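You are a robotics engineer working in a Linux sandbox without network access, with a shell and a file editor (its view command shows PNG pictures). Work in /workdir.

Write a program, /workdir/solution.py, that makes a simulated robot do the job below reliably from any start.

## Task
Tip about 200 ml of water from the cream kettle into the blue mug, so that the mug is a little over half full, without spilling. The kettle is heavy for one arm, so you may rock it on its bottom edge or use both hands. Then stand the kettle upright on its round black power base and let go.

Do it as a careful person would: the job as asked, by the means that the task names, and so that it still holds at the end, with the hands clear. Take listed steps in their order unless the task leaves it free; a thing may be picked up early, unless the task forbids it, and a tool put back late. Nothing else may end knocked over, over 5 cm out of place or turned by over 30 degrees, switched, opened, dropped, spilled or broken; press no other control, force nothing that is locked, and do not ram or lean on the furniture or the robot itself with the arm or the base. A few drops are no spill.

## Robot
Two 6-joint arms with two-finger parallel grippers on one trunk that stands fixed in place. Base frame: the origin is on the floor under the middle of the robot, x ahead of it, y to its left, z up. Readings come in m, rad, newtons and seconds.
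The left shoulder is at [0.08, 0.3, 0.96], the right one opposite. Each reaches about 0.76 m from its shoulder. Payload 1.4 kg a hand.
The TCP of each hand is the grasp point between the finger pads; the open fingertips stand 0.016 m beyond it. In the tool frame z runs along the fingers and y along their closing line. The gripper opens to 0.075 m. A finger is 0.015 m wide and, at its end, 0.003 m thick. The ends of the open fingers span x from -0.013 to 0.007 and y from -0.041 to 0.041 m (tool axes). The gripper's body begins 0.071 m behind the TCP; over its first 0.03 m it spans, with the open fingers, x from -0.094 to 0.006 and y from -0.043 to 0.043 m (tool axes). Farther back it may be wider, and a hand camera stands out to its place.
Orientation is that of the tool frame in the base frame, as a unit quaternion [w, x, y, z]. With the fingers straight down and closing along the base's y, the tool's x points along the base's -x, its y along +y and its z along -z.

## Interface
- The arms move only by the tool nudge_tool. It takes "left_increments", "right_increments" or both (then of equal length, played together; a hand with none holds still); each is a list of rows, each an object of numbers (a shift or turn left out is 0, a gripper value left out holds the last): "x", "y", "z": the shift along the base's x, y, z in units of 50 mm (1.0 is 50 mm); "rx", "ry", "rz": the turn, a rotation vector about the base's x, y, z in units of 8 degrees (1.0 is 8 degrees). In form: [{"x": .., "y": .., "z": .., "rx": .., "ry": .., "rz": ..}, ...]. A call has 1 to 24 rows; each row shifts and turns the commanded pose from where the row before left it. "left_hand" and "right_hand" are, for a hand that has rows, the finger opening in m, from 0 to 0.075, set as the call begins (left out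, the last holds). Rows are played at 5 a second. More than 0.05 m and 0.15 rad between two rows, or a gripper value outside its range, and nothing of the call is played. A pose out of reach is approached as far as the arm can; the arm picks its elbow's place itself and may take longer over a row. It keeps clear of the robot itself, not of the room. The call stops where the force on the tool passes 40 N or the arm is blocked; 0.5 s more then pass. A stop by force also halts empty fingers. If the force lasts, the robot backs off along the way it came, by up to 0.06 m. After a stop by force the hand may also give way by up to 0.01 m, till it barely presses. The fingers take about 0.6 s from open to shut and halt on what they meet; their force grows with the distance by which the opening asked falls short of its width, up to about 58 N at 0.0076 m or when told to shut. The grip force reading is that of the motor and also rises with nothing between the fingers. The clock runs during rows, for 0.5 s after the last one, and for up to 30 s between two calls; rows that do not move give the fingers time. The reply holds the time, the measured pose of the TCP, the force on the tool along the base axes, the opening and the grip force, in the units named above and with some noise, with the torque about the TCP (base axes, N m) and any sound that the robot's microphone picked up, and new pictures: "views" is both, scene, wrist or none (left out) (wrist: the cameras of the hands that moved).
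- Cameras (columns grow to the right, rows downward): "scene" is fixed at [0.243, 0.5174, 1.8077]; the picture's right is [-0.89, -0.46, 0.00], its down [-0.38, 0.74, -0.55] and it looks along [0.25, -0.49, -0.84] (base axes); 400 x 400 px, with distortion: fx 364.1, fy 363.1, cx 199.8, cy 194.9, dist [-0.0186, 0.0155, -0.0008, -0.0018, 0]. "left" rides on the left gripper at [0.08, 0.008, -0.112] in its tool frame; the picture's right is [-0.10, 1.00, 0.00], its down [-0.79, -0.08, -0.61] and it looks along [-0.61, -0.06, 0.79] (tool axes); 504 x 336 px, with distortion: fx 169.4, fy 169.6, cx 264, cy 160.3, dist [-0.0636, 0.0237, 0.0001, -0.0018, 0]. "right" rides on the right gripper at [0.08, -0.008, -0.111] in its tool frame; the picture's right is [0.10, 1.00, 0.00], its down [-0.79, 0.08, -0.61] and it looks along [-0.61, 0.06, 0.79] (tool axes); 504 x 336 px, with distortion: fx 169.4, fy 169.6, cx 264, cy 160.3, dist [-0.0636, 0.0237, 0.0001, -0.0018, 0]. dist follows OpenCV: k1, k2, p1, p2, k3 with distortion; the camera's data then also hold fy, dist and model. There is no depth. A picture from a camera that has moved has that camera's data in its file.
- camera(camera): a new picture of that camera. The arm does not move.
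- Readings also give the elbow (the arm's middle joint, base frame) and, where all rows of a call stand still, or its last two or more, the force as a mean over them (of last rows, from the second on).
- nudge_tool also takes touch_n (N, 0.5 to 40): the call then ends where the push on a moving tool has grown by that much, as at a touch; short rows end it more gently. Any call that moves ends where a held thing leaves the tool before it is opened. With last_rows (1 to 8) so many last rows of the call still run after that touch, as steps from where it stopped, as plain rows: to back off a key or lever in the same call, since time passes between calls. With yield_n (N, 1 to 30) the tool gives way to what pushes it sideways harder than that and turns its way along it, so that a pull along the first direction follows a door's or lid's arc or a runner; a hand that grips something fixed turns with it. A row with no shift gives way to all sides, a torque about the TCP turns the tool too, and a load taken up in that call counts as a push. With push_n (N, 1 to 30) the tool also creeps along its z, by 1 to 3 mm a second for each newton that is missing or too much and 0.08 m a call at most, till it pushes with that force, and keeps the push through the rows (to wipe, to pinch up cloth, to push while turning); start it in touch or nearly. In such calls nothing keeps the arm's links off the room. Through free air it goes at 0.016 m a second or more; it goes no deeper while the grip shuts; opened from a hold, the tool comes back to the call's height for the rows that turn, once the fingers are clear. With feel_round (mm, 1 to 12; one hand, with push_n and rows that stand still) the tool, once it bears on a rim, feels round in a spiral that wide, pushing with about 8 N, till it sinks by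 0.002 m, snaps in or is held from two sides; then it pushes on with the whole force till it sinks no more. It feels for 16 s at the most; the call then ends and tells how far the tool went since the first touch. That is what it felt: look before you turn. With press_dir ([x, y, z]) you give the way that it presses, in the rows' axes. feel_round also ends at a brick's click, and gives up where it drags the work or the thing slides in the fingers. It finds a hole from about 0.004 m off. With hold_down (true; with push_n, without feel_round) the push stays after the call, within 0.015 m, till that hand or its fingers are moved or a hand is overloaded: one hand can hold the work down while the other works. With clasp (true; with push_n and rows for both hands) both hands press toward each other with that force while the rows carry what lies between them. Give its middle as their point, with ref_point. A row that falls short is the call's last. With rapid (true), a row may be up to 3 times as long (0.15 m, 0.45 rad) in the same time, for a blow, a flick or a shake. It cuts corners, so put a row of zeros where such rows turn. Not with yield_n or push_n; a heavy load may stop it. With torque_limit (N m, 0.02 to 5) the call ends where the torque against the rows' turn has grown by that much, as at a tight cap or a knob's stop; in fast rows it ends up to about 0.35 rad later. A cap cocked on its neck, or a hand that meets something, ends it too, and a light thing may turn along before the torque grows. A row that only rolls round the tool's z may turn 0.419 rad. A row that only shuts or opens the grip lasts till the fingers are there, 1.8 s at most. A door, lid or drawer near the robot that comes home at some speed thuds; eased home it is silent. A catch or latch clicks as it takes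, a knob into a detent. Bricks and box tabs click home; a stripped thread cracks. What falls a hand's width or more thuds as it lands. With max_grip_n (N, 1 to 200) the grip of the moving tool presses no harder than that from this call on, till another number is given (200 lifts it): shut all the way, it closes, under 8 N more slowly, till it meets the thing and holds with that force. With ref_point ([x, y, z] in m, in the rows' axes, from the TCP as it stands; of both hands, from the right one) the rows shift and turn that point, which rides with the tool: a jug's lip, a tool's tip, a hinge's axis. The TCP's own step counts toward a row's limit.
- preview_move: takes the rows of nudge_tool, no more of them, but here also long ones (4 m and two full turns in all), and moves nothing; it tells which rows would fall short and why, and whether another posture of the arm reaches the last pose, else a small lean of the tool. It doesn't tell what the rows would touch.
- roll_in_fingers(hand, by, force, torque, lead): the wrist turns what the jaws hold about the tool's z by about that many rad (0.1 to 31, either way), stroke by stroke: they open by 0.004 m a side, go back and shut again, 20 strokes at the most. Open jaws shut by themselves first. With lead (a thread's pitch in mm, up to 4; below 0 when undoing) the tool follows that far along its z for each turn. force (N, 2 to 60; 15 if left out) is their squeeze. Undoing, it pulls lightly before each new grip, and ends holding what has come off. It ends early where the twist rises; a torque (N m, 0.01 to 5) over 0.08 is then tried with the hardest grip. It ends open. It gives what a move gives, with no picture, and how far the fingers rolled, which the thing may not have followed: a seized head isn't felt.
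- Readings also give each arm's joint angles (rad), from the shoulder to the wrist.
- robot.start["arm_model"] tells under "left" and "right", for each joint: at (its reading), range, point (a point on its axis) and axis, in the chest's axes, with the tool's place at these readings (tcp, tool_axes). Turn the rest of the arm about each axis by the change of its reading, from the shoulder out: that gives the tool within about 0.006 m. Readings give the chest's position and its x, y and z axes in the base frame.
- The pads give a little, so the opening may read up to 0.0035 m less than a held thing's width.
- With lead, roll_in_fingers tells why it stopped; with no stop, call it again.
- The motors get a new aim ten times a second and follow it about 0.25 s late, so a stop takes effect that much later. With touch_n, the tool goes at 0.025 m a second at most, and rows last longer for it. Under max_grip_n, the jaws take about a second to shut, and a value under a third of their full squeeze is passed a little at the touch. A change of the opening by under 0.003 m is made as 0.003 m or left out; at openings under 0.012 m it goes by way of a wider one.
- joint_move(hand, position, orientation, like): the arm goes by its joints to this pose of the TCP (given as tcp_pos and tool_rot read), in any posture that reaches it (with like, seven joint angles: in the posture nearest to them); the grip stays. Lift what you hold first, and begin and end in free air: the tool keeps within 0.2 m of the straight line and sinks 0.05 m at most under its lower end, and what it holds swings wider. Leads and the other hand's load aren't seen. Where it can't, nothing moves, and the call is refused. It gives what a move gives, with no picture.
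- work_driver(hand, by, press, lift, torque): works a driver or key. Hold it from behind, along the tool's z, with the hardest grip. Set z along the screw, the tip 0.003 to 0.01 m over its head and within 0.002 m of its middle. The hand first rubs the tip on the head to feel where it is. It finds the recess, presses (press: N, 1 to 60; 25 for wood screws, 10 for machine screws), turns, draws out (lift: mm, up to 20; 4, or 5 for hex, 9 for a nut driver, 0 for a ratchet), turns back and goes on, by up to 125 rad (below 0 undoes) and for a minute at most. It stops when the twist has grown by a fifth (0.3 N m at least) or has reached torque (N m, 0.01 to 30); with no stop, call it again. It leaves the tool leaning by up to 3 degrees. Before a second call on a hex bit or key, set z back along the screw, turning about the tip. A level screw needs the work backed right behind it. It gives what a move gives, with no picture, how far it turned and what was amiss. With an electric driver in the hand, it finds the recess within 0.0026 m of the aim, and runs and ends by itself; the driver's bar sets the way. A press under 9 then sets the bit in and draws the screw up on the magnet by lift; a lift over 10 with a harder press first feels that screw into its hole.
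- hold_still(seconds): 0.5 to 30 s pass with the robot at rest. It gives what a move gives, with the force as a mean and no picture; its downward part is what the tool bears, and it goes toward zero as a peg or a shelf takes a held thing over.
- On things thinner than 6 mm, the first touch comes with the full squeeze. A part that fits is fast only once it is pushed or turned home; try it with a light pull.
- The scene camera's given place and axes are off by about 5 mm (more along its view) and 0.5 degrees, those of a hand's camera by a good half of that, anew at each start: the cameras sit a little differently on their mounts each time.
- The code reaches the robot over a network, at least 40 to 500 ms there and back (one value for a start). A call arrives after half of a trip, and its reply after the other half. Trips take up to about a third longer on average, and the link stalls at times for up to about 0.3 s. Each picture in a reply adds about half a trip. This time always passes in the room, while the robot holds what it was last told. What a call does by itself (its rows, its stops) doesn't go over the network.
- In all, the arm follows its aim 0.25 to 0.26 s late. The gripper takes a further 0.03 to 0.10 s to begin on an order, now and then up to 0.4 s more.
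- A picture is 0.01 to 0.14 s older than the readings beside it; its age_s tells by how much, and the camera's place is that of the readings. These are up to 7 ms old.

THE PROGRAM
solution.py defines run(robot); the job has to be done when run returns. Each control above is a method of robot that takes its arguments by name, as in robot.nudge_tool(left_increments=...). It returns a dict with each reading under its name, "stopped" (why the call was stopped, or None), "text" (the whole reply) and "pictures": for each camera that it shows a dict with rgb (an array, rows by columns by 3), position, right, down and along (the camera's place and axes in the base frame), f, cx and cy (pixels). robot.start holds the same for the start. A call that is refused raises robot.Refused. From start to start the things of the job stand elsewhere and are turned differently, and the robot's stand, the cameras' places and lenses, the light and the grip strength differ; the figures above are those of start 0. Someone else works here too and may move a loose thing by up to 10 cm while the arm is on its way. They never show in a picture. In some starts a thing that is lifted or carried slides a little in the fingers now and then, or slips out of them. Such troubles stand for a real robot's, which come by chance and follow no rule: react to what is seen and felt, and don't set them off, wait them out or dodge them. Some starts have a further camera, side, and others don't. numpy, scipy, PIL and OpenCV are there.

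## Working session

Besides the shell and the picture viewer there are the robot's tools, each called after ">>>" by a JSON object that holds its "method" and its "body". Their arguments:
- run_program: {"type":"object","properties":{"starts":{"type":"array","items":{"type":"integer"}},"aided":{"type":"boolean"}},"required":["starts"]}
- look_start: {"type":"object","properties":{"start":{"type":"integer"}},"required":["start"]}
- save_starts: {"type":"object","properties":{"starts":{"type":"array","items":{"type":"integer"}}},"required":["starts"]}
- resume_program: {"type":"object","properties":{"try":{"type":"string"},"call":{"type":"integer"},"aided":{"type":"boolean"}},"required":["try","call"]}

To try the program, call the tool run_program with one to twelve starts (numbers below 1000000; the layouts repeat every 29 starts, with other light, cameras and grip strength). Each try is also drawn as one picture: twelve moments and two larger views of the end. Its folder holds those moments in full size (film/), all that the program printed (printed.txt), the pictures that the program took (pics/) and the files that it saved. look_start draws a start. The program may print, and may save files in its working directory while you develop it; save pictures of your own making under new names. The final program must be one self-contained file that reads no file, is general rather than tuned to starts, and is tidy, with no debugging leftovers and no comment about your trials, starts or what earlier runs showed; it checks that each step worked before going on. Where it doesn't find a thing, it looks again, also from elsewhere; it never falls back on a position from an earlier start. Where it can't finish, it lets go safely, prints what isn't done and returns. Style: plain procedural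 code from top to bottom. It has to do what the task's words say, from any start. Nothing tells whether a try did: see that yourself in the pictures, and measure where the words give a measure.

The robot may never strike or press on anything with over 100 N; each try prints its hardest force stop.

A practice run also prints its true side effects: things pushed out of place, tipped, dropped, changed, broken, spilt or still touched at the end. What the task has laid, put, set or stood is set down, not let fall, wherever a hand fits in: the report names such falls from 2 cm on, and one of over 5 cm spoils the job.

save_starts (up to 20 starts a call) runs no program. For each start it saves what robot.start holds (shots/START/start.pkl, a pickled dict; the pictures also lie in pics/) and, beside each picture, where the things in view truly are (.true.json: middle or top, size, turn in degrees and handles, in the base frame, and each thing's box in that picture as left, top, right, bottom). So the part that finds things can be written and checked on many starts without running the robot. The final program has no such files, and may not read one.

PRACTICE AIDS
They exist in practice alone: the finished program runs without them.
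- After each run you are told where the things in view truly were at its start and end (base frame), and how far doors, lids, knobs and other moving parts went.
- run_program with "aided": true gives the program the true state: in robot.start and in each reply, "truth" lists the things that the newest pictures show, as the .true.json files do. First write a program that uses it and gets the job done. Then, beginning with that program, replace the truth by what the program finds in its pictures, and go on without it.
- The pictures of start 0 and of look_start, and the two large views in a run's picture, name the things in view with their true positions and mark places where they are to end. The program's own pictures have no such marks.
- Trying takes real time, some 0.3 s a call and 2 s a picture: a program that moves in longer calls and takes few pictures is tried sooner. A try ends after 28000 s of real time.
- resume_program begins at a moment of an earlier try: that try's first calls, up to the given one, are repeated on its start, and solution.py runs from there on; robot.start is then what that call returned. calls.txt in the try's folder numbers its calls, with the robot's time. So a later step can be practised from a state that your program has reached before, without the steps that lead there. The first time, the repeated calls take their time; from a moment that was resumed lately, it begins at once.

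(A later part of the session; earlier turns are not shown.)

>>> {"method": "run_program", "body": {"starts": [69,40,98,79,66,70,42,47,97], "aided": true}}

```text
start 69: the program ran to its end; ended at 369 s after 268 calls; force stops 0; side effects: none; picture: runs/071_start69/film.png
truly, at the start (base frame, m): kettle middle [0.81, 0.087, 0.974], turned -90.0 degrees; mug middle [0.41, 0.196, 0.907], turned -120.0 degrees; kettle base middle [0.81, 0.118, 0.871], turned -90.0 degrees; ukulele a string middle [0.444, -0.227, 0.929], slid to -0.0 (shut 0.0, open 0.003); cleaning sponge middle [0.61, 0.18, 0.875]; ukulele a peg middle [0.412, -0.427, 0.898], turned to 0.0 degrees (shut -180.0, open 180.0); ukulele e string middle [0.455, -0.227, 0.929], slid to -0.0 (shut 0.0, open 0.003); ukulele c string middle [0.467, -0.228, 0.929], slid to -0.0 (shut 0.0, open 0.003); ukulele g string middle [0.478, -0.228, 0.929], slid to -0.0 (shut 0.0, open 0.003); ukulele e peg middle [0.41, -0.463, 0.898], turned to 0.0 degrees (shut -180.0, open 180.0); ukulele middle [0.46, -0.241, 0.894], turned 178.0 degrees; foam windscreen middle [0.59, -0.43, 0.889]; kettle switch middle [0.713, 0.063, 0.898], turned to 0.0 degrees (shut 0.0, open 14.0); bench tuner power key middle [0.614, -0.196, 0.882], slid to -0.0 (shut 0.0, open 0.002); hand microphone middle [0.44, -0.629, 0.884], turned 95.0 degrees; bench tuner middle [0.61, -0.15, 0.87], turned -90.0 degrees
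truly, at the end (base frame, m): kettle middle [0.785, 0.097, 0.974], turned -136.0 degrees; mug middle [0.41, 0.196, 0.907], turned -120.0 degrees; kettle base middle [0.807, 0.115, 0.871], turned -93.0 degrees; ukulele e peg middle [0.41, -0.463, 0.898], turned to 0.0 degrees (shut -180.0, open 180.0); ukulele a peg middle [0.412, -0.427, 0.898], turned to 0.0 degrees (shut -180.0, open 180.0); hand microphone middle [0.44, -0.629, 0.884], turned 95.0 degrees; ukulele a string middle [0.444, -0.227, 0.929], slid to -0.0 (shut 0.0, open 0.003); ukulele e string middle [0.455, -0.227, 0.929], slid to -0.0 (shut 0.0, open 0.003); ukulele c string middle [0.467, -0.228, 0.929], slid to -0.0 (shut 0.0, open 0.003); ukulele g string middle [0.478, -0.228, 0.929], slid to -0.0 (shut 0.0, open 0.003); hand microphone middle [0.54, -0.619, 0.884], turned 88.0 degrees; foam windscreen middle [0.59, -0.43, 0.889]
truly, parts that move: ukulele a string slides from 0 (shut) to 3 (open) mm: -0 at the start, -0 to -0 on the way, -0 at the end; ukulele a peg turns from -180 (shut) to 180 (open) degrees: 0 at the start, 0 to 0 on the way, 0 at the end; ukulele e string slides from 0 (shut) to 3 (open) mm: -0 at the start, -0 to -0 on the way, -0 at the end; ukulele c string slides from 0 (shut) to 3 (open) mm: -0 at the start, -0 to -0 on the way, -0 at the end; ukulele g string slides from 0 (shut) to 3 (open) mm: -0 at the start, -0 to -0 on the way, -0 at the end; ukulele e peg turns from -180 (shut) to 180 (open) degrees: 0 at the start, 0 to 0 on the way, 0 at the end; kettle switch turns from 0 (shut) to 14 (open) degrees: 0 at the start, 0 to 0 on the way, 0 at the end; bench tuner power key slides from 0 (shut) to 2 (open) mm: -0 at the start, -0 to -0 on the way, -0 at the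 end
Done: the kettle is on its base, and the water is seen to stand 63 mm high in the mug.

start 40: the program ran to its end; ended at 330 s after 210 calls; force stops 0; side effects: none; picture: runs/071_start40/film.png
truly, at the start (base frame, m): kettle middle [0.81, 0.087, 0.974], turned -90.0 degrees; mug middle [0.41, 0.196, 0.907], turned -120.0 degrees; kettle base middle [0.81, 0.118, 0.871], turned -90.0 degrees; ukulele a string middle [0.444, -0.227, 0.929], slid to -0.0 (shut 0.0, open 0.003); cleaning sponge middle [0.61, 0.18, 0.875]; ukulele a peg middle [0.412, -0.427, 0.898], turned to 0.0 degrees (shut -180.0, open 180.0); ukulele e string middle [0.455, -0.227, 0.929], slid to -0.0 (shut 0.0, open 0.003); ukulele c string middle [0.467, -0.228, 0.929], slid to -0.0 (shut 0.0, open 0.003); ukulele g string middle [0.478, -0.228, 0.929], slid to -0.0 (shut 0.0, open 0.003); ukulele e peg middle [0.41, -0.463, 0.898], turned to 0.0 degrees (shut -180.0, open 180.0); ukulele g peg middle [0.496, -0.43, 0.898], turned to -0.0 degrees (shut -180.0, open 180.0); ukulele middle [0.46, -0.241, 0.894], turned 178.0 degrees; ukulele c peg middle [0.495, -0.466, 0.898], turned to -0.0 degrees (shut -180.0, open 180.0); foam windscreen middle [0.59, -0.43, 0.889]; kettle switch middle [0.713, 0.063, 0.898], turned to 0.0 degrees (shut 0.0, open 14.0); bench tuner power key middle [0.614, -0.196, 0.882], slid to -0.0 (shut 0.0, open 0.002)
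truly, at the end (base frame, m): kettle middle [0.784, 0.096, 0.974], turned -135.0 degrees; mug middle [0.41, 0.196, 0.907], turned -120.0 degrees; kettle base middle [0.807, 0.115, 0.871], turned -93.0 degrees; ukulele e peg middle [0.41, -0.463, 0.898], turned to 0.0 degrees (shut -180.0, open 180.0); ukulele a peg middle [0.412, -0.427, 0.898], turned to 0.0 degrees (shut -180.0, open 180.0); hand microphone middle [0.44, -0.629, 0.884], turned 95.0 degrees; ukulele a string middle [0.444, -0.227, 0.929], slid to -0.0 (shut 0.0, open 0.003); ukulele e string middle [0.455, -0.227, 0.929], slid to -0.0 (shut 0.0, open 0.003); ukulele c string middle [0.467, -0.228, 0.929], slid to -0.0 (shut 0.0, open 0.003); ukulele g string middle [0.478, -0.228, 0.929], slid to -0.0 (shut 0.0, open 0.003); hand microphone middle [0.54, -0.619, 0.884], turned 88.0 degrees; foam windscreen middle [0.59, -0.43, 0.889]
truly, parts that move: ukulele a string slides from 0 (shut) to 3 (open) mm: -0 at the start, -0 to -0 on the way, -0 at the end; ukulele a peg turns from -180 (shut) to 180 (open) degrees: 0 at the start, 0 to 0 on the way, 0 at the end; ukulele e string slides from 0 (shut) to 3 (open) mm: -0 at the start, -0 to -0 on the way, -0 at the end; ukulele c string slides from 0 (shut) to 3 (open) mm: -0 at the start, -0 to -0 on the way, -0 at the end; ukulele g string slides from 0 (shut) to 3 (open) mm: -0 at the start, -0 to -0 on the way, -0 at the end; ukulele e peg turns from -180 (shut) to 180 (open) degrees: 0 at the start, 0 to 0 on the way, 0 at the end; ukulele g peg turns from -180 (shut) to 180 (open) degrees: -0 at the start, -0 to -0 on the way, -0 at the end; ukulele c peg turns from -180 (shut) to 180 (open) degrees: -0 at the start, -0 to -0 on the way,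 -0 at the end
Done: the kettle is on its base, and the water is seen to stand 60 mm high in the mug.

start 98: the program ran to its end; ended at 373 s after 209 calls; force stops 0; side effects: none; picture: runs/071_start98/film.png
truly, at the start (base frame, m): kettle middle [0.81, 0.087, 0.974], turned -90.0 degrees; mug middle [0.41, 0.196, 0.907], turned -120.0 degrees; kettle base middle [0.81, 0.118, 0.871], turned -90.0 degrees; ukulele a string middle [0.444, -0.227, 0.929], slid to -0.0 (shut 0.0, open 0.003); cleaning sponge middle [0.61, 0.18, 0.875]; ukulele a peg middle [0.412, -0.427, 0.898], turned to 0.0 degrees (shut -180.0, open 180.0); ukulele e string middle [0.455, -0.227, 0.929], slid to -0.0 (shut 0.0, open 0.003); ukulele c string middle [0.467, -0.228, 0.929], slid to -0.0 (shut 0.0, open 0.003); ukulele g string middle [0.478, -0.228, 0.929], slid to -0.0 (shut 0.0, open 0.003); ukulele e peg middle [0.41, -0.463, 0.898], turned to 0.0 degrees (shut -180.0, open 180.0); ukulele g peg middle [0.496, -0.43, 0.898], turned to -0.0 degrees (shut -180.0, open 180.0); ukulele middle [0.46, -0.241, 0.894], turned 178.0 degrees; ukulele c peg middle [0.495, -0.466, 0.898], turned to -0.0 degrees (shut -180.0, open 180.0); foam windscreen middle [0.59, -0.43, 0.889]; kettle switch middle [0.713, 0.063, 0.898], turned to 0.0 degrees (shut 0.0, open 14.0); bench tuner power key middle [0.614, -0.196, 0.882], slid to -0.0 (shut 0.0, open 0.002)
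truly, at the end (base frame, m): kettle middle [0.783, 0.095, 0.974], turned -135.0 degrees; mug middle [0.41, 0.196, 0.907], turned -120.0 degrees; kettle base middle [0.805, 0.113, 0.871], turned -95.0 degrees; ukulele e peg middle [0.41, -0.463, 0.898], turned to 0.0 degrees (shut -180.0, open 180.0); ukulele a peg middle [0.412, -0.427, 0.898], turned to 0.0 degrees (shut -180.0, open 180.0); ukulele c peg middle [0.495, -0.466, 0.898], turned to -0.0 degrees (shut -180.0, open 180.0); ukulele g peg middle [0.496, -0.43, 0.898], turned to -0.0 degrees (shut -180.0, open 180.0); hand microphone middle [0.44, -0.629, 0.884], turned 95.0 degrees; ukulele a string middle [0.444, -0.227, 0.929], slid to -0.0 (shut 0.0, open 0.003); ukulele e string middle [0.455, -0.227, 0.929], slid to -0.0 (shut 0.0, open 0.003); ukulele c string middle [0.467, -0.228, 0.929], slid to -0.0 (shut 0.0, open 0.003); ukulele g string middle [0.478, -0.228, 0.929], slid to -0.0 (shut 0.0, open 0.003); hand microphone middle [0.54, -0.619, 0.884], turned 88.0 degrees; foam windscreen middle [0.59, -0.43, 0.889]
truly, parts that move: ukulele a string slides from 0 (shut) to 3 (open) mm: -0 at the start, -0 to -0 on the way, -0 at the end; ukulele a peg turns from -180 (shut) to 180 (open) degrees: 0 at the start, 0 to 0 on the way, 0 at the end; ukulele e string slides from 0 (shut) to 3 (open) mm: -0 at the start, -0 to -0 on the way, -0 at the end; ukulele c string slides from 0 (shut) to 3 (open) mm: -0 at the start, -0 to -0 on the way, -0 at the end; ukulele g string slides from 0 (shut) to 3 (open) mm: -0 at the start, -0 to -0 on the way, -0 at the end; ukulele e peg turns from -180 (shut) to 180 (open) degrees: 0 at the start, 0 to 0 on the way, 0 at the end; ukulele g peg turns from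 -180 (shut) to 180 (open) degrees: -0 at the start, -0 to -0 on the way, -0 at the end; ukulele c peg turns from -180 (shut) to 180 (open) degrees: -0 at the start, -0 to -0 on the way, -0 at the end
Done: the kettle is on its base, and the water is seen to stand 62 mm high in the mug.

start 79: the program ran to its end; ended at 339 s after 226 calls; force stops 1, the hardest at 40 N; side effects: none; picture: runs/071_start79/film.png
truly, at the start (base frame, m): kettle middle [0.76, -0.063, 0.974], turned -90.0 degrees; mug middle [0.422, -0.005, 0.907], turned 83.0 degrees; kettle base middle [0.76, -0.032, 0.871], turned -90.0 degrees; ukulele a string middle [0.394, -0.377, 0.929], slid to -0.0 (shut 0.0, open 0.003); ukulele e string middle [0.405, -0.377, 0.929], slid to -0.0 (shut 0.0, open 0.003); ukulele a peg middle [0.362, -0.577, 0.898], turned to 0.0 degrees (shut -180.0, open 180.0); ukulele c string middle [0.417, -0.378, 0.929], slid to -0.0 (shut 0.0, open 0.003); ukulele g string middle [0.428, -0.378, 0.929], slid to -0.0 (shut 0.0, open 0.003); ukulele e peg middle [0.36, -0.613, 0.898], turned to 0.0 degrees (shut -180.0, open 180.0); ukulele g peg middle [0.446, -0.58, 0.898], turned to -0.0 degrees (shut -180.0, open 180.0); ukulele c peg middle [0.445, -0.616, 0.898], turned to -0.0 degrees (shut -180.0, open 180.0); ukulele middle [0.41, -0.391, 0.894], turned 178.0 degrees; foam windscreen middle [0.54, -0.58, 0.889]; hand microphone middle [0.39, -0.779, 0.884], turned 95.0 degrees; bench tuner power key middle [0.564, -0.346, 0.882], slid to -0.0 (shut 0.0, open 0.002); bench tuner middle [0.56, -0.3, 0.87], turned -90.0 degrees
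truly, at the end (base frame, m): kettle middle [0.742, -0.048, 0.974], turned -149.0 degrees; mug middle [0.422, -0.005, 0.907], turned 83.0 degrees; kettle base middle [0.771, -0.036, 0.871], turned -90.0 degrees; ukulele a string middle [0.394, -0.377, 0.929], slid to -0.0 (shut 0.0, open 0.003); ukulele e string middle [0.405, -0.377, 0.929], slid to -0.0 (shut 0.0, open 0.003); ukulele c string middle [0.417, -0.378, 0.929], slid to -0.0 (shut 0.0, open 0.003); ukulele g string middle [0.428, -0.378, 0.929], slid to -0.0 (shut 0.0, open 0.003); ukulele a peg middle [0.362, -0.577, 0.898], turned to 0.0 degrees (shut -180.0, open 180.0); ukulele e peg middle [0.36, -0.613, 0.898], turned to 0.0 degrees (shut -180.0, open 180.0); ukulele g peg middle [0.446, -0.58, 0.898], turned to -0.0 degrees (shut -180.0, open 180.0); ukulele c peg middle [0.445, -0.616, 0.898], turned to -0.0 degrees (shut -180.0, open 180.0); ukulele middle [0.41, -0.391, 0.894], turned 178.0 degrees; foam windscreen middle [0.54, -0.58, 0.889]; bench tuner power key middle [0.564, -0.346, 0.882], slid to -0.0 (shut 0.0, open 0.002); hand microphone middle [0.39, -0.779, 0.884], turned 95.0 degrees; bench tuner middle [0.56, -0.3, 0.87], turned -90.0 degrees
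truly, parts that move: ukulele a string slides from 0 (shut) to 3 (open) mm: -0 at the start, -0 to -0 on the way, -0 at the end; ukulele e string slides from 0 (shut) to 3 (open) mm: -0 at the start, -0 to -0 on the way, -0 at the end; ukulele a peg turns from -180 (shut) to 180 (open) degrees: 0 at the start, 0 to 0 on the way, 0 at the end; ukulele c string slides from 0 (shut) to 3 (open) mm: -0 at the start, -0 to -0 on the way, -0 at the end; ukulele g string slides from 0 (shut) to 3 (open) mm: -0 at the start, -0 to -0 on the way, -0 at the end; ukulele e peg turns from -180 (shut) to 180 (open) degrees: 0 at the start, 0 to 0 on the way, 0 at the end; ukulele g peg turns from -180 (shut) to 180 (open) degrees: -0 at the start, -0 to -0 on the way, -0 at the end; ukulele c peg turns from -180 (shut) to 180 (open) degrees: -0 at the start, -0 to -0 on the way, -0 at the end
The left arm stopped in row 22 (left hand): the arm was blocked; the commanded pose is now th
The left arm stopped in row 24 (left hand): the arm was blocked; the commanded pose is now th
The left arm stopped in row 8 (left hand): the force on the tool passed its limit at 40 N (th
Done: the kettle is on its base, and the water is seen to stand 64 mm high in the mug.

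start 66: the program crashed; ended at 392 s after 183 calls; force stops 0; side effects: kettle tipped; kettle is still touched; picture: runs/071_start66/film.png
truly, at the start (base frame, m): kettle middle [0.794, 0.139, 0.974], turned -45.0 degrees; mug middle [0.452, -0.105, 0.907], turned -144.0 degrees; kettle base middle [0.772, 0.161, 0.871], turned -45.0 degrees; ukulele middle [0.779, -0.339, 0.894], turned -137.0 degrees; cleaning sponge middle [0.587, 0.064, 0.875]; ukulele a string middle [0.757, -0.342, 0.929], slid to -0.0 (shut 0.0, open 0.003); tap head middle [0.585, 0.585, 1.009], turned to 0.0 degrees (shut 0.0, open 85.0); ukulele e string middle [0.765, -0.334, 0.929], slid to -0.0 (shut 0.0, open 0.003); ukulele c string middle [0.774, -0.326, 0.929], slid to -0.0 (shut 0.0, open 0.003); ukulele g string middle [0.782, -0.318, 0.929], slid to -0.0 (shut 0.0, open 0.003); plug middle [0.511, 0.68, 0.886], turned -45.0 degrees; kettle switch middle [0.743, 0.054, 0.898], turned to 0.0 degrees (shut 0.0, open 14.0); picks drawer middle [0.748, -0.171, 0.66], slid to 0.0 (shut 0.0, open 0.35); bench tuner middle [0.82, -0.17, 0.87], turned -45.0 degrees; kettle lid middle [0.775, 0.159, 1.075], turned to -0.0 degrees (shut 0.0, open 82.0)
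truly, at the end (base frame, m): kettle middle [0.362, -0.014, 1.146], turned 175.0 degrees; mug middle [0.452, -0.105, 0.907], turned -144.0 degrees; kettle base middle [0.772, 0.16, 0.871], turned -45.0 degrees; kettle lid middle [0.451, -0.026, 1.2], turned to -0.0 degrees (shut 0.0, open 82.0); kettle switch middle [0.303, 0.091, 1.11], turned to -0.0 degrees (shut 0.0, open 14.0); cleaning sponge middle [0.587, 0.064, 0.875]; ukulele middle [0.779, -0.339, 0.894], turned -137.0 degrees; metronome rod middle [0.863, -0.098, 0.99], turned to -0.0 degrees (shut -30.0, open 30.0); metronome run knob middle [0.829, -0.091, 0.896], turned to 0.0 degrees (shut 0.0, open 90.0); bench tuner middle [0.82, -0.17, 0.87], turned -45.0 degrees; ukulele c string middle [0.774, -0.326, 0.929], slid to -0.0 (shut 0.0, open 0.003); ukulele g string middle [0.782, -0.318, 0.929], slid to -0.0 (shut 0.0, open 0.003); ukulele e string middle [0.765, -0.334, 0.929], slid to -0.0 (shut 0.0, open 0.003); metronome tempo knob middle [0.871, -0.133, 0.896], turned to 135.0 degrees (shut 0.0, open 270.0); metronome middle [0.889, -0.072, 0.965], turned -45.0 degrees
truly, parts that move: ukulele a string slides from 0 (shut) to 3 (open) mm: -0 at the start, -0 to -0 on the way, -0 at the end; tap head turns from 0 (shut) to 85 (open) degrees: 0 at the start, 0 to 0 on the way, 0 at the end; ukulele e string slides from 0 (shut) to 3 (open) mm: -0 at the start, -0 to -0 on the way, -0 at the end; ukulele c string slides from 0 (shut) to 3 (open) mm: -0 at the start, -0 to -0 on the way, -0 at the end; ukulele g string slides from 0 (shut) to 3 (open) mm: -0 at the start, -0 to -0 on the way, -0 at the end; kettle switch turns from 0 (shut) to 14 (open) degrees: 0 at the start, 0 to 0 on the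 way, -0 at the end; picks drawer slides from 0 (shut) to 350 (open) mm: 0 at the start, 0 to 0 on the way, 0 at the end; kettle lid turns from 0 (shut) to 82 (open) degrees: -0 at the start, -0 to 0.4 on the way, -0 at the end
Traceback (most recent call last):
  File "solution.py", line 1520, in run
    def run(robot): main(begin(robot))
                    ~~~~^^^^^^^^^^^^^^
  File "solution.py", line 1413, in run
    fill_mug(robot, side)
    ~~~~~~~~^^^^^^^^^^^^^
  File "solution.py", line 1531, in fill_mug
    _fill(robot, side)
    ~~~~~^^^^^^^^^^^^^
  File "solution.py", line 1375, in fill_mug
    if mug_filled() or not follow_mug(robot, side):
                           ~~~~~~~~~~^^^^^^^^^^^^^
  File "solution.py", line 1355, in follow_mug
    mug = search(look(robot, OTHER[side]), standing_mug, mug_likeness, near=state["mug"])
  File "solution.py", line 578, in search
    scores = likeness(picture, places)
  File "solution.py", line 567, in mug_likeness
    shade, warmth = patch(picture, places[blue > 0.1], [0.036, 0.043], [rim] * 2, around)
                    ~~~~~^^^^^^^^^^^^^^^^^^^^^^^^^^^^^^^^^^^^^^^^^^^^^^^^^^^^^^^^^^^^^^^^
  File "solution.py", line 541, in patch
    values = sample(picture["layers"], project(picture, points))
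  File "solution.py", line 409, in sample
    values = [cv2.remap(layers, part[..., 0], part[..., 1], cv2.INTER_LINEAR) for part in np.array_split(grid, len(grid) // 30000 + 1)]
              ~~~~~~~~~^^^^^^^^^^^^^^^^^^^^^^^^^^^^^^^^^^^^^^^^^^^^^^^^^^^^^^
cv2.error: OpenCV(4.12.0) /io/opencv/modules/imgproc/src/imgwarp.cpp:1703: error: (-215:Assertion failed) !_map1.empty() in function 'remap'

start 70: the program ran to its end; ended at 644 s after 333 calls; force stops 0; side effects: none; picture: runs/071_start70/film.png
truly, at the start (base frame, m): kettle middle [0.794, 0.068, 0.974], turned -45.0 degrees; mug middle [0.549, -0.146, 0.907], turned -36.0 degrees; kettle base middle [0.772, 0.091, 0.871], turned -45.0 degrees; ukulele middle [0.779, -0.41, 0.894], turned -137.0 degrees; cleaning sponge middle [0.587, -0.007, 0.875]; plug middle [0.511, 0.61, 0.886], turned -45.0 degrees; tap head middle [0.585, 0.514, 1.009], turned to 0.0 degrees (shut 0.0, open 85.0); ukulele a string middle [0.757, -0.412, 0.929], slid to -0.0 (shut 0.0, open 0.003); ukulele e string middle [0.765, -0.404, 0.929], slid to -0.0 (shut 0.0, open 0.003); ukulele c string middle [0.774, -0.397, 0.929], slid to -0.0 (shut 0.0, open 0.003); ukulele g string middle [0.782, -0.389, 0.929], slid to -0.0 (shut 0.0, open 0.003); picks drawer middle [0.748, -0.242, 0.66], slid to 0.0 (shut 0.0, open 0.35); bench tuner middle [0.82, -0.24, 0.87], turned -45.0 degrees; kettle switch middle [0.743, -0.017, 0.898], turned to 0.0 degrees (shut 0.0, open 14.0)
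truly, at the end (base frame, m): kettle middle [0.751, 0.072, 0.974], turned -144.0 degrees; mug middle [0.549, -0.146, 0.907], turned -36.0 degrees; kettle base middle [0.774, 0.091, 0.871], turned -45.0 degrees; tap head middle [0.585, 0.514, 1.009], turned to 0.0 degrees (shut 0.0, open 85.0); room light switch rocker middle [0.414, 0.768, 1.243], turned to 7.0 degrees (shut -7.0, open 7.0)
truly, parts that move: tap head turns from 0 (shut) to 85 (open) degrees: 0 at the start, 0 to 0 on the way, 0 at the end; ukulele a string slides from 0 (shut) to 3 (open) mm: -0 at the start, -0 to -0 on the way, -0 at the end; ukulele e string slides from 0 (shut) to 3 (open) mm: -0 at the start, -0 to -0 on the way, -0 at the end; ukulele c string slides from 0 (shut) to 3 (open) mm: -0 at the start, -0 to -0 on the way, -0 at the end; ukulele g string slides from 0 (shut) to 3 (open) mm: -0 at the start, -0 to -0 on the way, -0 at the end; picks drawer slides from 0 (shut) to 350 (open) mm: 0 at the start, 0 to 0 on the way, 0 at the end; kettle switch turns from 0 (shut) to 14 (open) degrees: 0 at the start, 0 to 0 on the way, 0 at the end; room light switch rocker turns from -7 (shut) to 7 (open) degrees: 7 at the start, 7 to 7 on the way, 7 at the end
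The left arm stopped in row 13 (left hand): the arm was blocked; the commanded pose is now th
Done: the kettle is on its base, and the water is seen to stand 56 mm high in the mug.

start 42: the program ran to its end; ended at 351 s after 174 calls; force stops 0; side effects: none; picture: runs/071_start42/film.png
truly, at the start (base frame, m): kettle middle [0.76, 0.087, 0.974], turned -90.0 degrees; mug middle [0.383, 0.16, 0.907], turned -128.0 degrees; kettle base middle [0.76, 0.118, 0.871], turned -90.0 degrees; ukulele a string middle [0.394, -0.227, 0.929], slid to -0.0 (shut 0.0, open 0.003); ukulele e string middle [0.405, -0.227, 0.929], slid to -0.0 (shut 0.0, open 0.003); ukulele a peg middle [0.362, -0.427, 0.898], turned to 0.0 degrees (shut -180.0, open 180.0); ukulele c string middle [0.417, -0.228, 0.929], slid to -0.0 (shut 0.0, open 0.003); ukulele g string middle [0.428, -0.228, 0.929], slid to -0.0 (shut 0.0, open 0.003); ukulele e peg middle [0.36, -0.463, 0.898], turned to 0.0 degrees (shut -180.0, open 180.0); ukulele g peg middle [0.446, -0.43, 0.898], turned to -0.0 degrees (shut -180.0, open 180.0); cleaning sponge middle [0.56, 0.18, 0.875]; ukulele c peg middle [0.445, -0.466, 0.898], turned to -0.0 degrees (shut -180.0, open 180.0); ukulele middle [0.41, -0.241, 0.894], turned 178.0 degrees; foam windscreen middle [0.54, -0.43, 0.889]; bench tuner middle [0.56, -0.15, 0.87], turned -90.0 degrees; hand microphone middle [0.39, -0.629, 0.884], turned 95.0 degrees
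truly, at the end (base frame, m): kettle middle [0.746, 0.094, 0.974], turned -136.0 degrees; mug middle [0.383, 0.16, 0.907], turned -128.0 degrees; kettle base middle [0.764, 0.117, 0.871], turned -89.0 degrees; ukulele e peg middle [0.36, -0.463, 0.898], turned to 0.0 degrees (shut -180.0, open 180.0); ukulele a peg middle [0.362, -0.427, 0.898], turned to 0.0 degrees (shut -180.0, open 180.0); ukulele c peg middle [0.445, -0.466, 0.898], turned to -0.0 degrees (shut -180.0, open 180.0); ukulele g peg middle [0.446, -0.43, 0.898], turned to -0.0 degrees (shut -180.0, open 180.0); ukulele a string middle [0.394, -0.227, 0.929], slid to -0.0 (shut 0.0, open 0.003); hand microphone middle [0.39, -0.629, 0.884], turned 95.0 degrees; ukulele e string middle [0.405, -0.227, 0.929], slid to -0.0 (shut 0.0, open 0.003); ukulele c string middle [0.417, -0.228, 0.929], slid to -0.0 (shut 0.0, open 0.003); ukulele g string middle [0.428, -0.228, 0.929], slid to -0.0 (shut 0.0, open 0.003); foam windscreen middle [0.54, -0.43, 0.889]; hand microphone middle [0.49, -0.619, 0.884], turned 88.0 degrees; ukulele middle [0.41, -0.241, 0.894], turned 178.0 degrees; parts scale tare key middle [0.64, -0.355, 0.884], slid to -0.0 (shut 0.0, open 0.002)
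truly, parts that move: ukulele a string slides from 0 (shut) to 3 (open) mm: -0 at the start, -0 to -0 on the way, -0 at the end; ukulele e string slides from 0 (shut) to 3 (open) mm: -0 at the start, -0 to -0 on the way, -0 at the end; ukulele a peg turns from -180 (shut) to 180 (open) degrees: 0 at the start, 0 to 0 on the way, 0 at the end; ukulele c string slides from 0 (shut) to 3 (open) mm: -0 at the start, -0 to -0 on the way, -0 at the end; ukulele g string slides from 0 (shut) to 3 (open) mm: -0 at the start, -0 to -0 on the way, -0 at the end; ukulele e peg turns from -180 (shut) to 180 (open) degrees: 0 at the start, 0 to 0 on the way, 0 at the end; ukulele g peg turns from -180 (shut) to 180 (open) degrees: -0 at the start, -0 to -0 on the way, -0 at the end; ukulele c peg turns from -180 (shut) to 180 (open) degrees: -0 at the start, -0 to -0 on the way, -0 at the end
Done: the kettle is on its base, and the water is seen to stand 63 mm high in the mug.

start 47: the program ran to its end; ended at 391 s after 229 calls; force stops 0; side effects: none; picture: runs/071_start47/film.png
truly, at the start (base frame, m): kettle middle [0.76, 0.037, 0.974], turned -90.0 degrees; mug middle [0.397, 0.14, 0.907], turned 167.0 degrees; kettle base middle [0.76, 0.068, 0.871], turned -90.0 degrees; ukulele g string middle [0.428, -0.278, 0.929], slid to -0.0 (shut 0.0, open 0.003); bench tuner power key middle [0.564, -0.246, 0.882], slid to -0.0 (shut 0.0, open 0.002); ukulele c string middle [0.417, -0.278, 0.929], slid to -0.0 (shut 0.0, open 0.003); ukulele e string middle [0.405, -0.277, 0.929], slid to -0.0 (shut 0.0, open 0.003); ukulele a string middle [0.394, -0.277, 0.929], slid to -0.0 (shut 0.0, open 0.003); bench tuner middle [0.56, -0.2, 0.87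], turned -90.0 degrees; metronome tempo knob middle [0.622, -0.21, 0.896], turned to 135.0 degrees (shut 0.0, open 270.0); ukulele middle [0.41, -0.291, 0.894], turned 178.0 degrees; parts scale tare key middle [0.64, -0.405, 0.884], slid to -0.0 (shut 0.0, open 0.002); foam windscreen middle [0.54, -0.48, 0.889]; ukulele g peg middle [0.446, -0.48, 0.898], turned to -0.0 degrees (shut -180.0, open 180.0); metronome run knob middle [0.622, -0.15, 0.896], turned to 0.0 degrees (shut 0.0, open 90.0); metronome rod middle [0.641, -0.18, 0.99], turned to -0.0 degrees (shut -30.0, open 30.0)
truly, at the end (base frame, m): kettle middle [0.739, 0.052, 0.974], turned -140.0 degrees; mug middle [0.397, 0.14, 0.907], turned 167.0 degrees; kettle base middle [0.76, 0.068, 0.871], turned -90.0 degrees; ukulele a peg middle [0.362, -0.477, 0.898], turned to 0.0 degrees (shut -180.0, open 180.0); ukulele e peg middle [0.36, -0.513, 0.898], turned to 0.0 degrees (shut -180.0, open 180.0); ukulele g peg middle [0.446, -0.48, 0.898], turned to -0.0 degrees (shut -180.0, open 180.0); ukulele a string middle [0.394, -0.277, 0.929], slid to -0.0 (shut 0.0, open 0.003); ukulele e string middle [0.405, -0.277, 0.929], slid to -0.0 (shut 0.0, open 0.003); ukulele c string middle [0.417, -0.278, 0.929], slid to -0.0 (shut 0.0, open 0.003); ukulele g string middle [0.428, -0.278, 0.929], slid to -0.0 (shut 0.0, open 0.003); hand microphone middle [0.39, -0.679, 0.884], turned 95.0 degrees; foam windscreen middle [0.54, -0.48, 0.889]; hand microphone middle [0.49, -0.669, 0.884], turned 88.0 degrees; ukulele middle [0.41, -0.291, 0.894], turned 178.0 degrees; bench tuner power key middle [0.564, -0.246, 0.882], slid to -0.0 (shut 0.0, open 0.002); parts scale tare key middle [0.64, -0.405,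 0.884], slid to -0.0 (shut 0.0, open 0.002)
truly, parts that move: ukulele g string slides from 0 (shut) to 3 (open) mm: -0 at the start, -0 to -0 on the way, -0 at the end; bench tuner power key slides from 0 (shut) to 2 (open) mm: -0 at the start, -0 to -0 on the way, -0 at the end; ukulele c string slides from 0 (shut) to 3 (open) mm: -0 at the start, -0 to -0 on the way, -0 at the end; ukulele e string slides from 0 (shut) to 3 (open) mm: -0 at the start, -0 to -0 on the way, -0 at the end; ukulele a string slides from 0 (shut) to 3 (open) mm: -0 at the start, -0 to -0 on the way, -0 at the end; metronome tempo knob turns from 0 (shut) to 270 (open) degrees: 135 at the start, 135 to 135 on the way, 135 at the end; parts scale tare key slides from 0 (shut) to 2 (open) mm: -0 at the start, -0 to -0 on the way, -0 at the end; ukulele g peg turns from -180 (shut) to 180 (open) degrees: -0 at the start, -0 to -0 on the way, -0 at the end
Done: the kettle is on its base, and the water is seen to stand 66 mm high in the mug.

start 97: the program ran to its end; ended at 567 s after 261 calls; force stops 0; side effects: none; picture: runs/071_start97/film.png
truly, at the start (base frame, m): kettle middle [0.76, -0.013, 0.974], turned -90.0 degrees; mug middle [0.448, 0.079, 0.907], turned -61.0 degrees; kettle base middle [0.76, 0.018, 0.871], turned -90.0 degrees; bench tuner power key middle [0.564, -0.296, 0.882], slid to -0.0 (shut 0.0, open 0.002); bench tuner middle [0.56, -0.25, 0.87], turned -90.0 degrees; ukulele g string middle [0.428, -0.328, 0.929], slid to -0.0 (shut 0.0, open 0.003); ukulele c string middle [0.417, -0.328, 0.929], slid to -0.0 (shut 0.0, open 0.003); ukulele e string middle [0.405, -0.327, 0.929], slid to -0.0 (shut 0.0, open 0.003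); ukulele a string middle [0.394, -0.327, 0.929], slid to -0.0 (shut 0.0, open 0.003); ukulele middle [0.41, -0.341, 0.894], turned 178.0 degrees; metronome tempo knob middle [0.622, -0.26, 0.896], turned to 135.0 degrees (shut 0.0, open 270.0); metronome run knob middle [0.622, -0.2, 0.896], turned to 0.0 degrees (shut 0.0, open 90.0); metronome rod middle [0.641, -0.23, 0.99], turned to -0.0 degrees (shut -30.0, open 30.0); metronome middle [0.678, -0.23, 0.965], turned -90.0 degrees; parts scale tare key middle [0.64, -0.455, 0.884], slid to -0.0 (shut 0.0, open 0.002); foam windscreen middle [0.54, -0.53, 0.889]
truly, at the end (base frame, m): kettle middle [0.736, 0.004, 0.974], turned -146.0 degrees; mug middle [0.448, 0.079, 0.907], turned -61.0 degrees; kettle base middle [0.759, 0.018, 0.871], turned -91.0 degrees; ukulele a string middle [0.394, -0.327, 0.929], slid to -0.0 (shut 0.0, open 0.003); ukulele a peg middle [0.362, -0.527, 0.898], turned to 0.0 degrees (shut -180.0, open 180.0); ukulele e string middle [0.405, -0.327, 0.929], slid to -0.0 (shut 0.0, open 0.003); ukulele c string middle [0.417, -0.328, 0.929], slid to -0.0 (shut 0.0, open 0.003); ukulele g string middle [0.428, -0.328, 0.929], slid to -0.0 (shut 0.0, open 0.003); ukulele e peg middle [0.36, -0.563, 0.898], turned to 0.0 degrees (shut -180.0, open 180.0); ukulele g peg middle [0.446, -0.53, 0.898], turned to -0.0 degrees (shut -180.0, open 180.0); ukulele c peg middle [0.445, -0.566, 0.898], turned to -0.0 degrees (shut -180.0, open 180.0); ukulele middle [0.41, -0.341, 0.894], turned 178.0 degrees; foam windscreen middle [0.54, -0.53, 0.889]; hand microphone middle [0.39, -0.729, 0.884], turned 95.0 degrees; bench tuner power key middle [0.564, -0.296, 0.882], slid to -0.0 (shut 0.0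, open 0.002); hand microphone middle [0.49, -0.719, 0.884], turned 88.0 degrees
truly, parts that move: bench tuner power key slides from 0 (shut) to 2 (open) mm: -0 at the start, -0 to -0 on the way, -0 at the end; ukulele g string slides from 0 (shut) to 3 (open) mm: -0 at the start, -0 to -0 on the way, -0 at the end; ukulele c string slides from 0 (shut) to 3 (open) mm: -0 at the start, -0 to -0 on the way, -0 at the end; ukulele e string slides from 0 (shut) to 3 (open) mm: -0 at the start, -0 to -0 on the way, -0 at the end; ukulele a string slides from 0 (shut) to 3 (open) mm: -0 at the start, -0 to -0 on the way, -0 at the end; metronome tempo knob turns from 0 (shut) to 270 (open) degrees: 135 at the start, 135 to 135 on the way, 135 at the end; metronome run knob turns from 0 (shut) to 90 (open) degrees: 0 at the start, 0 to 0 on the way, 0 at the end; metronome rod turns from -30 (shut) to 30 (open) degrees: -0 at the start, -0 to -0 on the way, -0 at the end
Done: the kettle is on its base, and the water is seen to stand 56 mm high in the mug.
```

```bash
cd /workdir; for s in 69 40 98; do echo == $s; grep "^knob\|^turned\|shut \[" runs/071_start$s/log.txt | cut -c1-130 | sed 's/ r\[[^]]*\]//; s/ lag[0-9]*//; s/ B\[.*//'; done; for s in 66 70 42 47 97; do echo == $s; sed -n '/^FAKE/,$p' runs/071_start$s/log.txt | grep -v "tipped\|kettle_in\|bare_\|resting\|^    true\|^down" | awk '/^pour/{n++; if(n>1 && $3!="t0.0") next} /standing_ ri.*q0.[6-9]/ && n>0 && !/ sc/{next} {print}' | cut -c1-150 | head -16; done
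```

```text
== 69
knob spare 5 turn -16 #21 t43 e[0 2 3] w22.0 F[-2 -0 0] K[0.810 0.117] y-90 t0
turned #22 t46 e[-1 -1 3] w22.0 F[-8 1 -0] K[0.807 0.114] y-104 t0
knob spare 2 turn -16 #39 t85 e[1 2 4] w22.6 F[-3 0 -0] K[0.807 0.114] y-104 t0
turned #40 t87 e[0 2 4] w22.6 F[-1 -1 0] K[0.803 0.114] y-116 t0
  shut [ 2.  1. -2.] [0.3 0.3 0.4] 0.0229
turned #59 t127 e[1 -1 1] w22.9 F[8 -2 -0] K[0.803 0.114] y-136 t0
  shut [2. 3. 0.] [-0.3  0.4  1.1] 0.0229
== 40
knob spare 4 turn -16 #21 t44 e[1 3 4] w22.6 F[-2 0 0] K[0.810 0.118] y-90 t0
turned #22 t46 e[1 -0 4] w22.6 F[-7 1 1] K[0.806 0.114] y-103 t0
knob spare 2 turn -16 #39 t88 e[1 2 4] w22.7 F[-0 0 0] K[0.808 0.114] y-104 t0
turned #40 t90 e[1 2 5] w22.7 F[-3 -0 0] K[0.802 0.113] y-117 t0
  shut [ 2. -0. -3.] [-0.3  0.3  1.6] 0.0224
turned #58 t131 e[-1 -2 1] w22.4 F[8 -3 -0] K[0.802 0.111] y-135 t0
  shut [2. 1. 3.] [-0.7  0.5  1.3] 0.0229
== 98
knob spare 2 turn -16 #21 t46 e[1 3 3] w22.9 F[-2 -0 0] K[0.810 0.117] y-90 t0
turned #22 t48 e[0 -0 3] w22.9 F[-0 -1 0] K[0.804 0.113] y-105 t0
knob spare 2 turn -16 #39 t93 e[1 3 3] w22.7 F[-2 1 1] K[0.804 0.113] y-105 t0
turned #40 t96 e[0 1 4] w22.7 F[-5 0 0] K[0.800 0.111] y-121 t1
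  shut [ 2. -2. -0.] [-0.3  0.3  0.8] 0.0225
turned #58 t142 e[1 -0 1] w22.3 F[10 -3 -1] K[0.801 0.110] y-135 t0
  shut [ 3. -1.  2.] [-0.5  0.3  1.1] 0.0225
== 66
FAKE move 91 54
  grasp [ 1.  4. -2.] [-3.6 -0.8  0. ] 0.0228
  fit25 standing_ scq0.12/0.97 siq0.32/1.00 ri[-2.0 2.5 -2.0 1.5 1.4 1.3]q0.18/1.00 d[22 -16 222]
  fit26 standing_ siq0.38/1.00 ri[-1.7 0.9 1.4 -3.4 1.7 4.6]q0.13/1.00 d[24 -1 62]
  fit27 standing_ ri[-2.4 1.9 -0.7 -1.1 1.3 3.4]q0.19/1.00 d[10 16 62]
== 70
FAKE move 66 -96
  grasp [2. 3. 2.] [ 0.1 -0.3 -1.3] 0.0222
  fit35 standing_ scq0.85/1.00 siq0.73/0.68 ri[-2.6 0.2 -0.2 1.6 1.8 -2.4]q0.86/1.00 d[7 52 1]
  grasp [1. 4. 2.] [ 0.9  0.4 -2.1] 0.0222
  fit37 standing_ scq0.85/1.00 siq0.76/0.87 ri[-2.5 -1.3 2.6 -2.1 1.9 -0.2]q0.87/1.00 d[1 0 -2]
  fit38 standing_ ri[-2.5 -1.3 2.6 -2.1 1.9 -0.2]q0.87/1.00 d[0 -0 -0]
pour #228 t50.0 seen47.9 lip[-8 -2 244] lev-1.0:0.00 s0.00 g50 w22.0 true[-11 -24 233]
pour #304 t0.0 seen40.2 lip[-9 -1 319] lev56.0:0.11 s0.26 g11 w22.0 true[-10 -22 307]
  grasp [2. 4. 5.] [-1.7  0.7 -1.8] 0.022
landed #322 t617 e[5 2 4] r[-0 -1 1] w21.8 lag50 F[-12 2 -5] K[0.742 0.073] y-169 t24 B[0.773 0.091] y-45
== 42
FAKE move 80 -73
  grasp [1. 4. 1.] [-1.4  0.2 -2.6] 0.0226
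  fit13 standing_ scq0.70/1.00 ri[-2.6 -3.5 6.3 -2.9 -0.8 -1.4]q0.60/1.00 d[-10 51 221]
  grasp [ 0.  5. -1.] [-0.5  0.7 -2.6] 0.0226
  fit15 standing_ scq0.81/1.00 ri[-1.5 -1.9 4.3 -2.6 -1.9 -0.9]q0.74/0.97 d[1 1 28]
  fit16 standing_ ri[-1.5 -1.9 4.3 -2.6 -1.9 -0.9]q0.74/0.97 d[-0 -0 -7]
pour #92 t50.0 seen45.3 lip[-10 -4 262] lev-1.0:0.00 s0.00 g50 w22.6 true[-14 -26 241]
pour #147 t0.0 seen38.5 lip[-11 -2 322] lev63.0:0.15 s0.12 g21 w22.6 true[-13 -23 303]
  grasp [ 0.  5. -1.] [-2.6  0.5 -2.8] 0.0226
landed #163 t322 e[5 2 1] r[0 -1 1] w22.3 lag54 F[-1 1 -6] K[0.740 0.101] y-160 t22 B[0.760 0.118] y-90
== 47
FAKE move 88 104
  grasp [1. 6. 3.] [-2.7  0.2 -0.9] 0.023
  fit17 standing_ scq0.47/1.00 siq0.07/1.00 ri[1.1 -0.1 7.5 -31.5 -2.6 18.0]q0.10/0.64 d[-31 -10 218]
  fit18 standing_ scq0.47/0.99 ri[-0.7 -0.3 -0.3 -3.3 -2.1 -2.0]q0.03/0.62 d[-33 -13 91]
  grasp [1. 5. 3.] [-1.8 -0.1 -0.7] 0.023
  fit20 standing_ scq0.37/1.00 siq0.86/1.00 ri[-0.2 -1.7 2.3 -3.6 -0.9 -2.8]q0.80/1.00 d[0 -0 -44]
  fit21 standing_ siq0.85/1.00 ri[-0.2 -1.8 2.5 -3.7 -1.0 -2.8]q0.80/1.00 d[-0 -0 -45]
  fit22 standing_ ri[-0.2 -1.8 2.5 -3.7 -1.0 -2.8]q0.80/1.00 d[-0 -0 -2]
pour #129 t50.0 seen48.9 lip[-11 -5 243] lev-1.0:0.00 s0.00 g50 w23.0 true[-16 -10 237]
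pour #203 t0.0 seen40.8 lip[-14 -2 312] lev65.5:0.12 s0.08 g12 w23.0 true[-18 -8 308]
  grasp [1. 5. 3.] [-1.2  0.3 -0.5] 0.023
landed #218 t365 e[2 3 1] r[0 -0 0] w23.0 lag52 F[-5 1 -4] K[0.722 0.056] y-164 t22 B[0.759 0.068] y-90
== 97
FAKE move 99 48
  grasp [ 1.  8. -2.] [-1.7 -0.5 -2.6] 0.0229
  fit27 standing_ scq0.36/1.00 siq0.27/0.84 ri[0.0 1.1 0.3 4.9 -2.3 -2.9]q0.17/0.89 d[31 5 -156]
  fit28 standing_ scq0.36/1.00 ri[0.4 0.7 0.7 4.9 -3.9 -3.1]q0.19/1.00 d[19 3 57]
  fit29 standing_ ri[0.1 -0.7 1.3 7.2 -4.4 -6.2]q0.19/1.00 d[3 0 -258]
  grasp [ 1.  7. -2.] [-2.1 -0.9 -2.5] 0.0229
  fit31 standing_ scq0.57/0.50 siq0.85/1.00 ri[-0.8 1.1 -1.0 0.7 -2.8 -0.1]q0.69/1.00 d[0 -0 3]
  fit32 standing_ ri[-0.8 1.1 -1.0 0.7 -2.8 -0.1]q0.68/1.00 d[0 0 -5]
pour #166 t50.0 seen48.9 lip[-14 -0 244] lev-1.0:0.00 s0.00 g50 w22.9 true[-18 -2 235]
pour #235 t0.0 seen41.8 lip[-11 0 307] lev56.0:0.15 s0.29 g19 w22.9 true[-18 -3 294]
  grasp [1. 7. 4.] [-3.5 -0.8 -1.1] 0.0229
landed #250 t537 e[3 -0 3] r[0 -1 1] w22.6 lag48 F[-16 4 -5] K[0.730 0.013] y-171 t21 B[0.759 0.018] y-91
```

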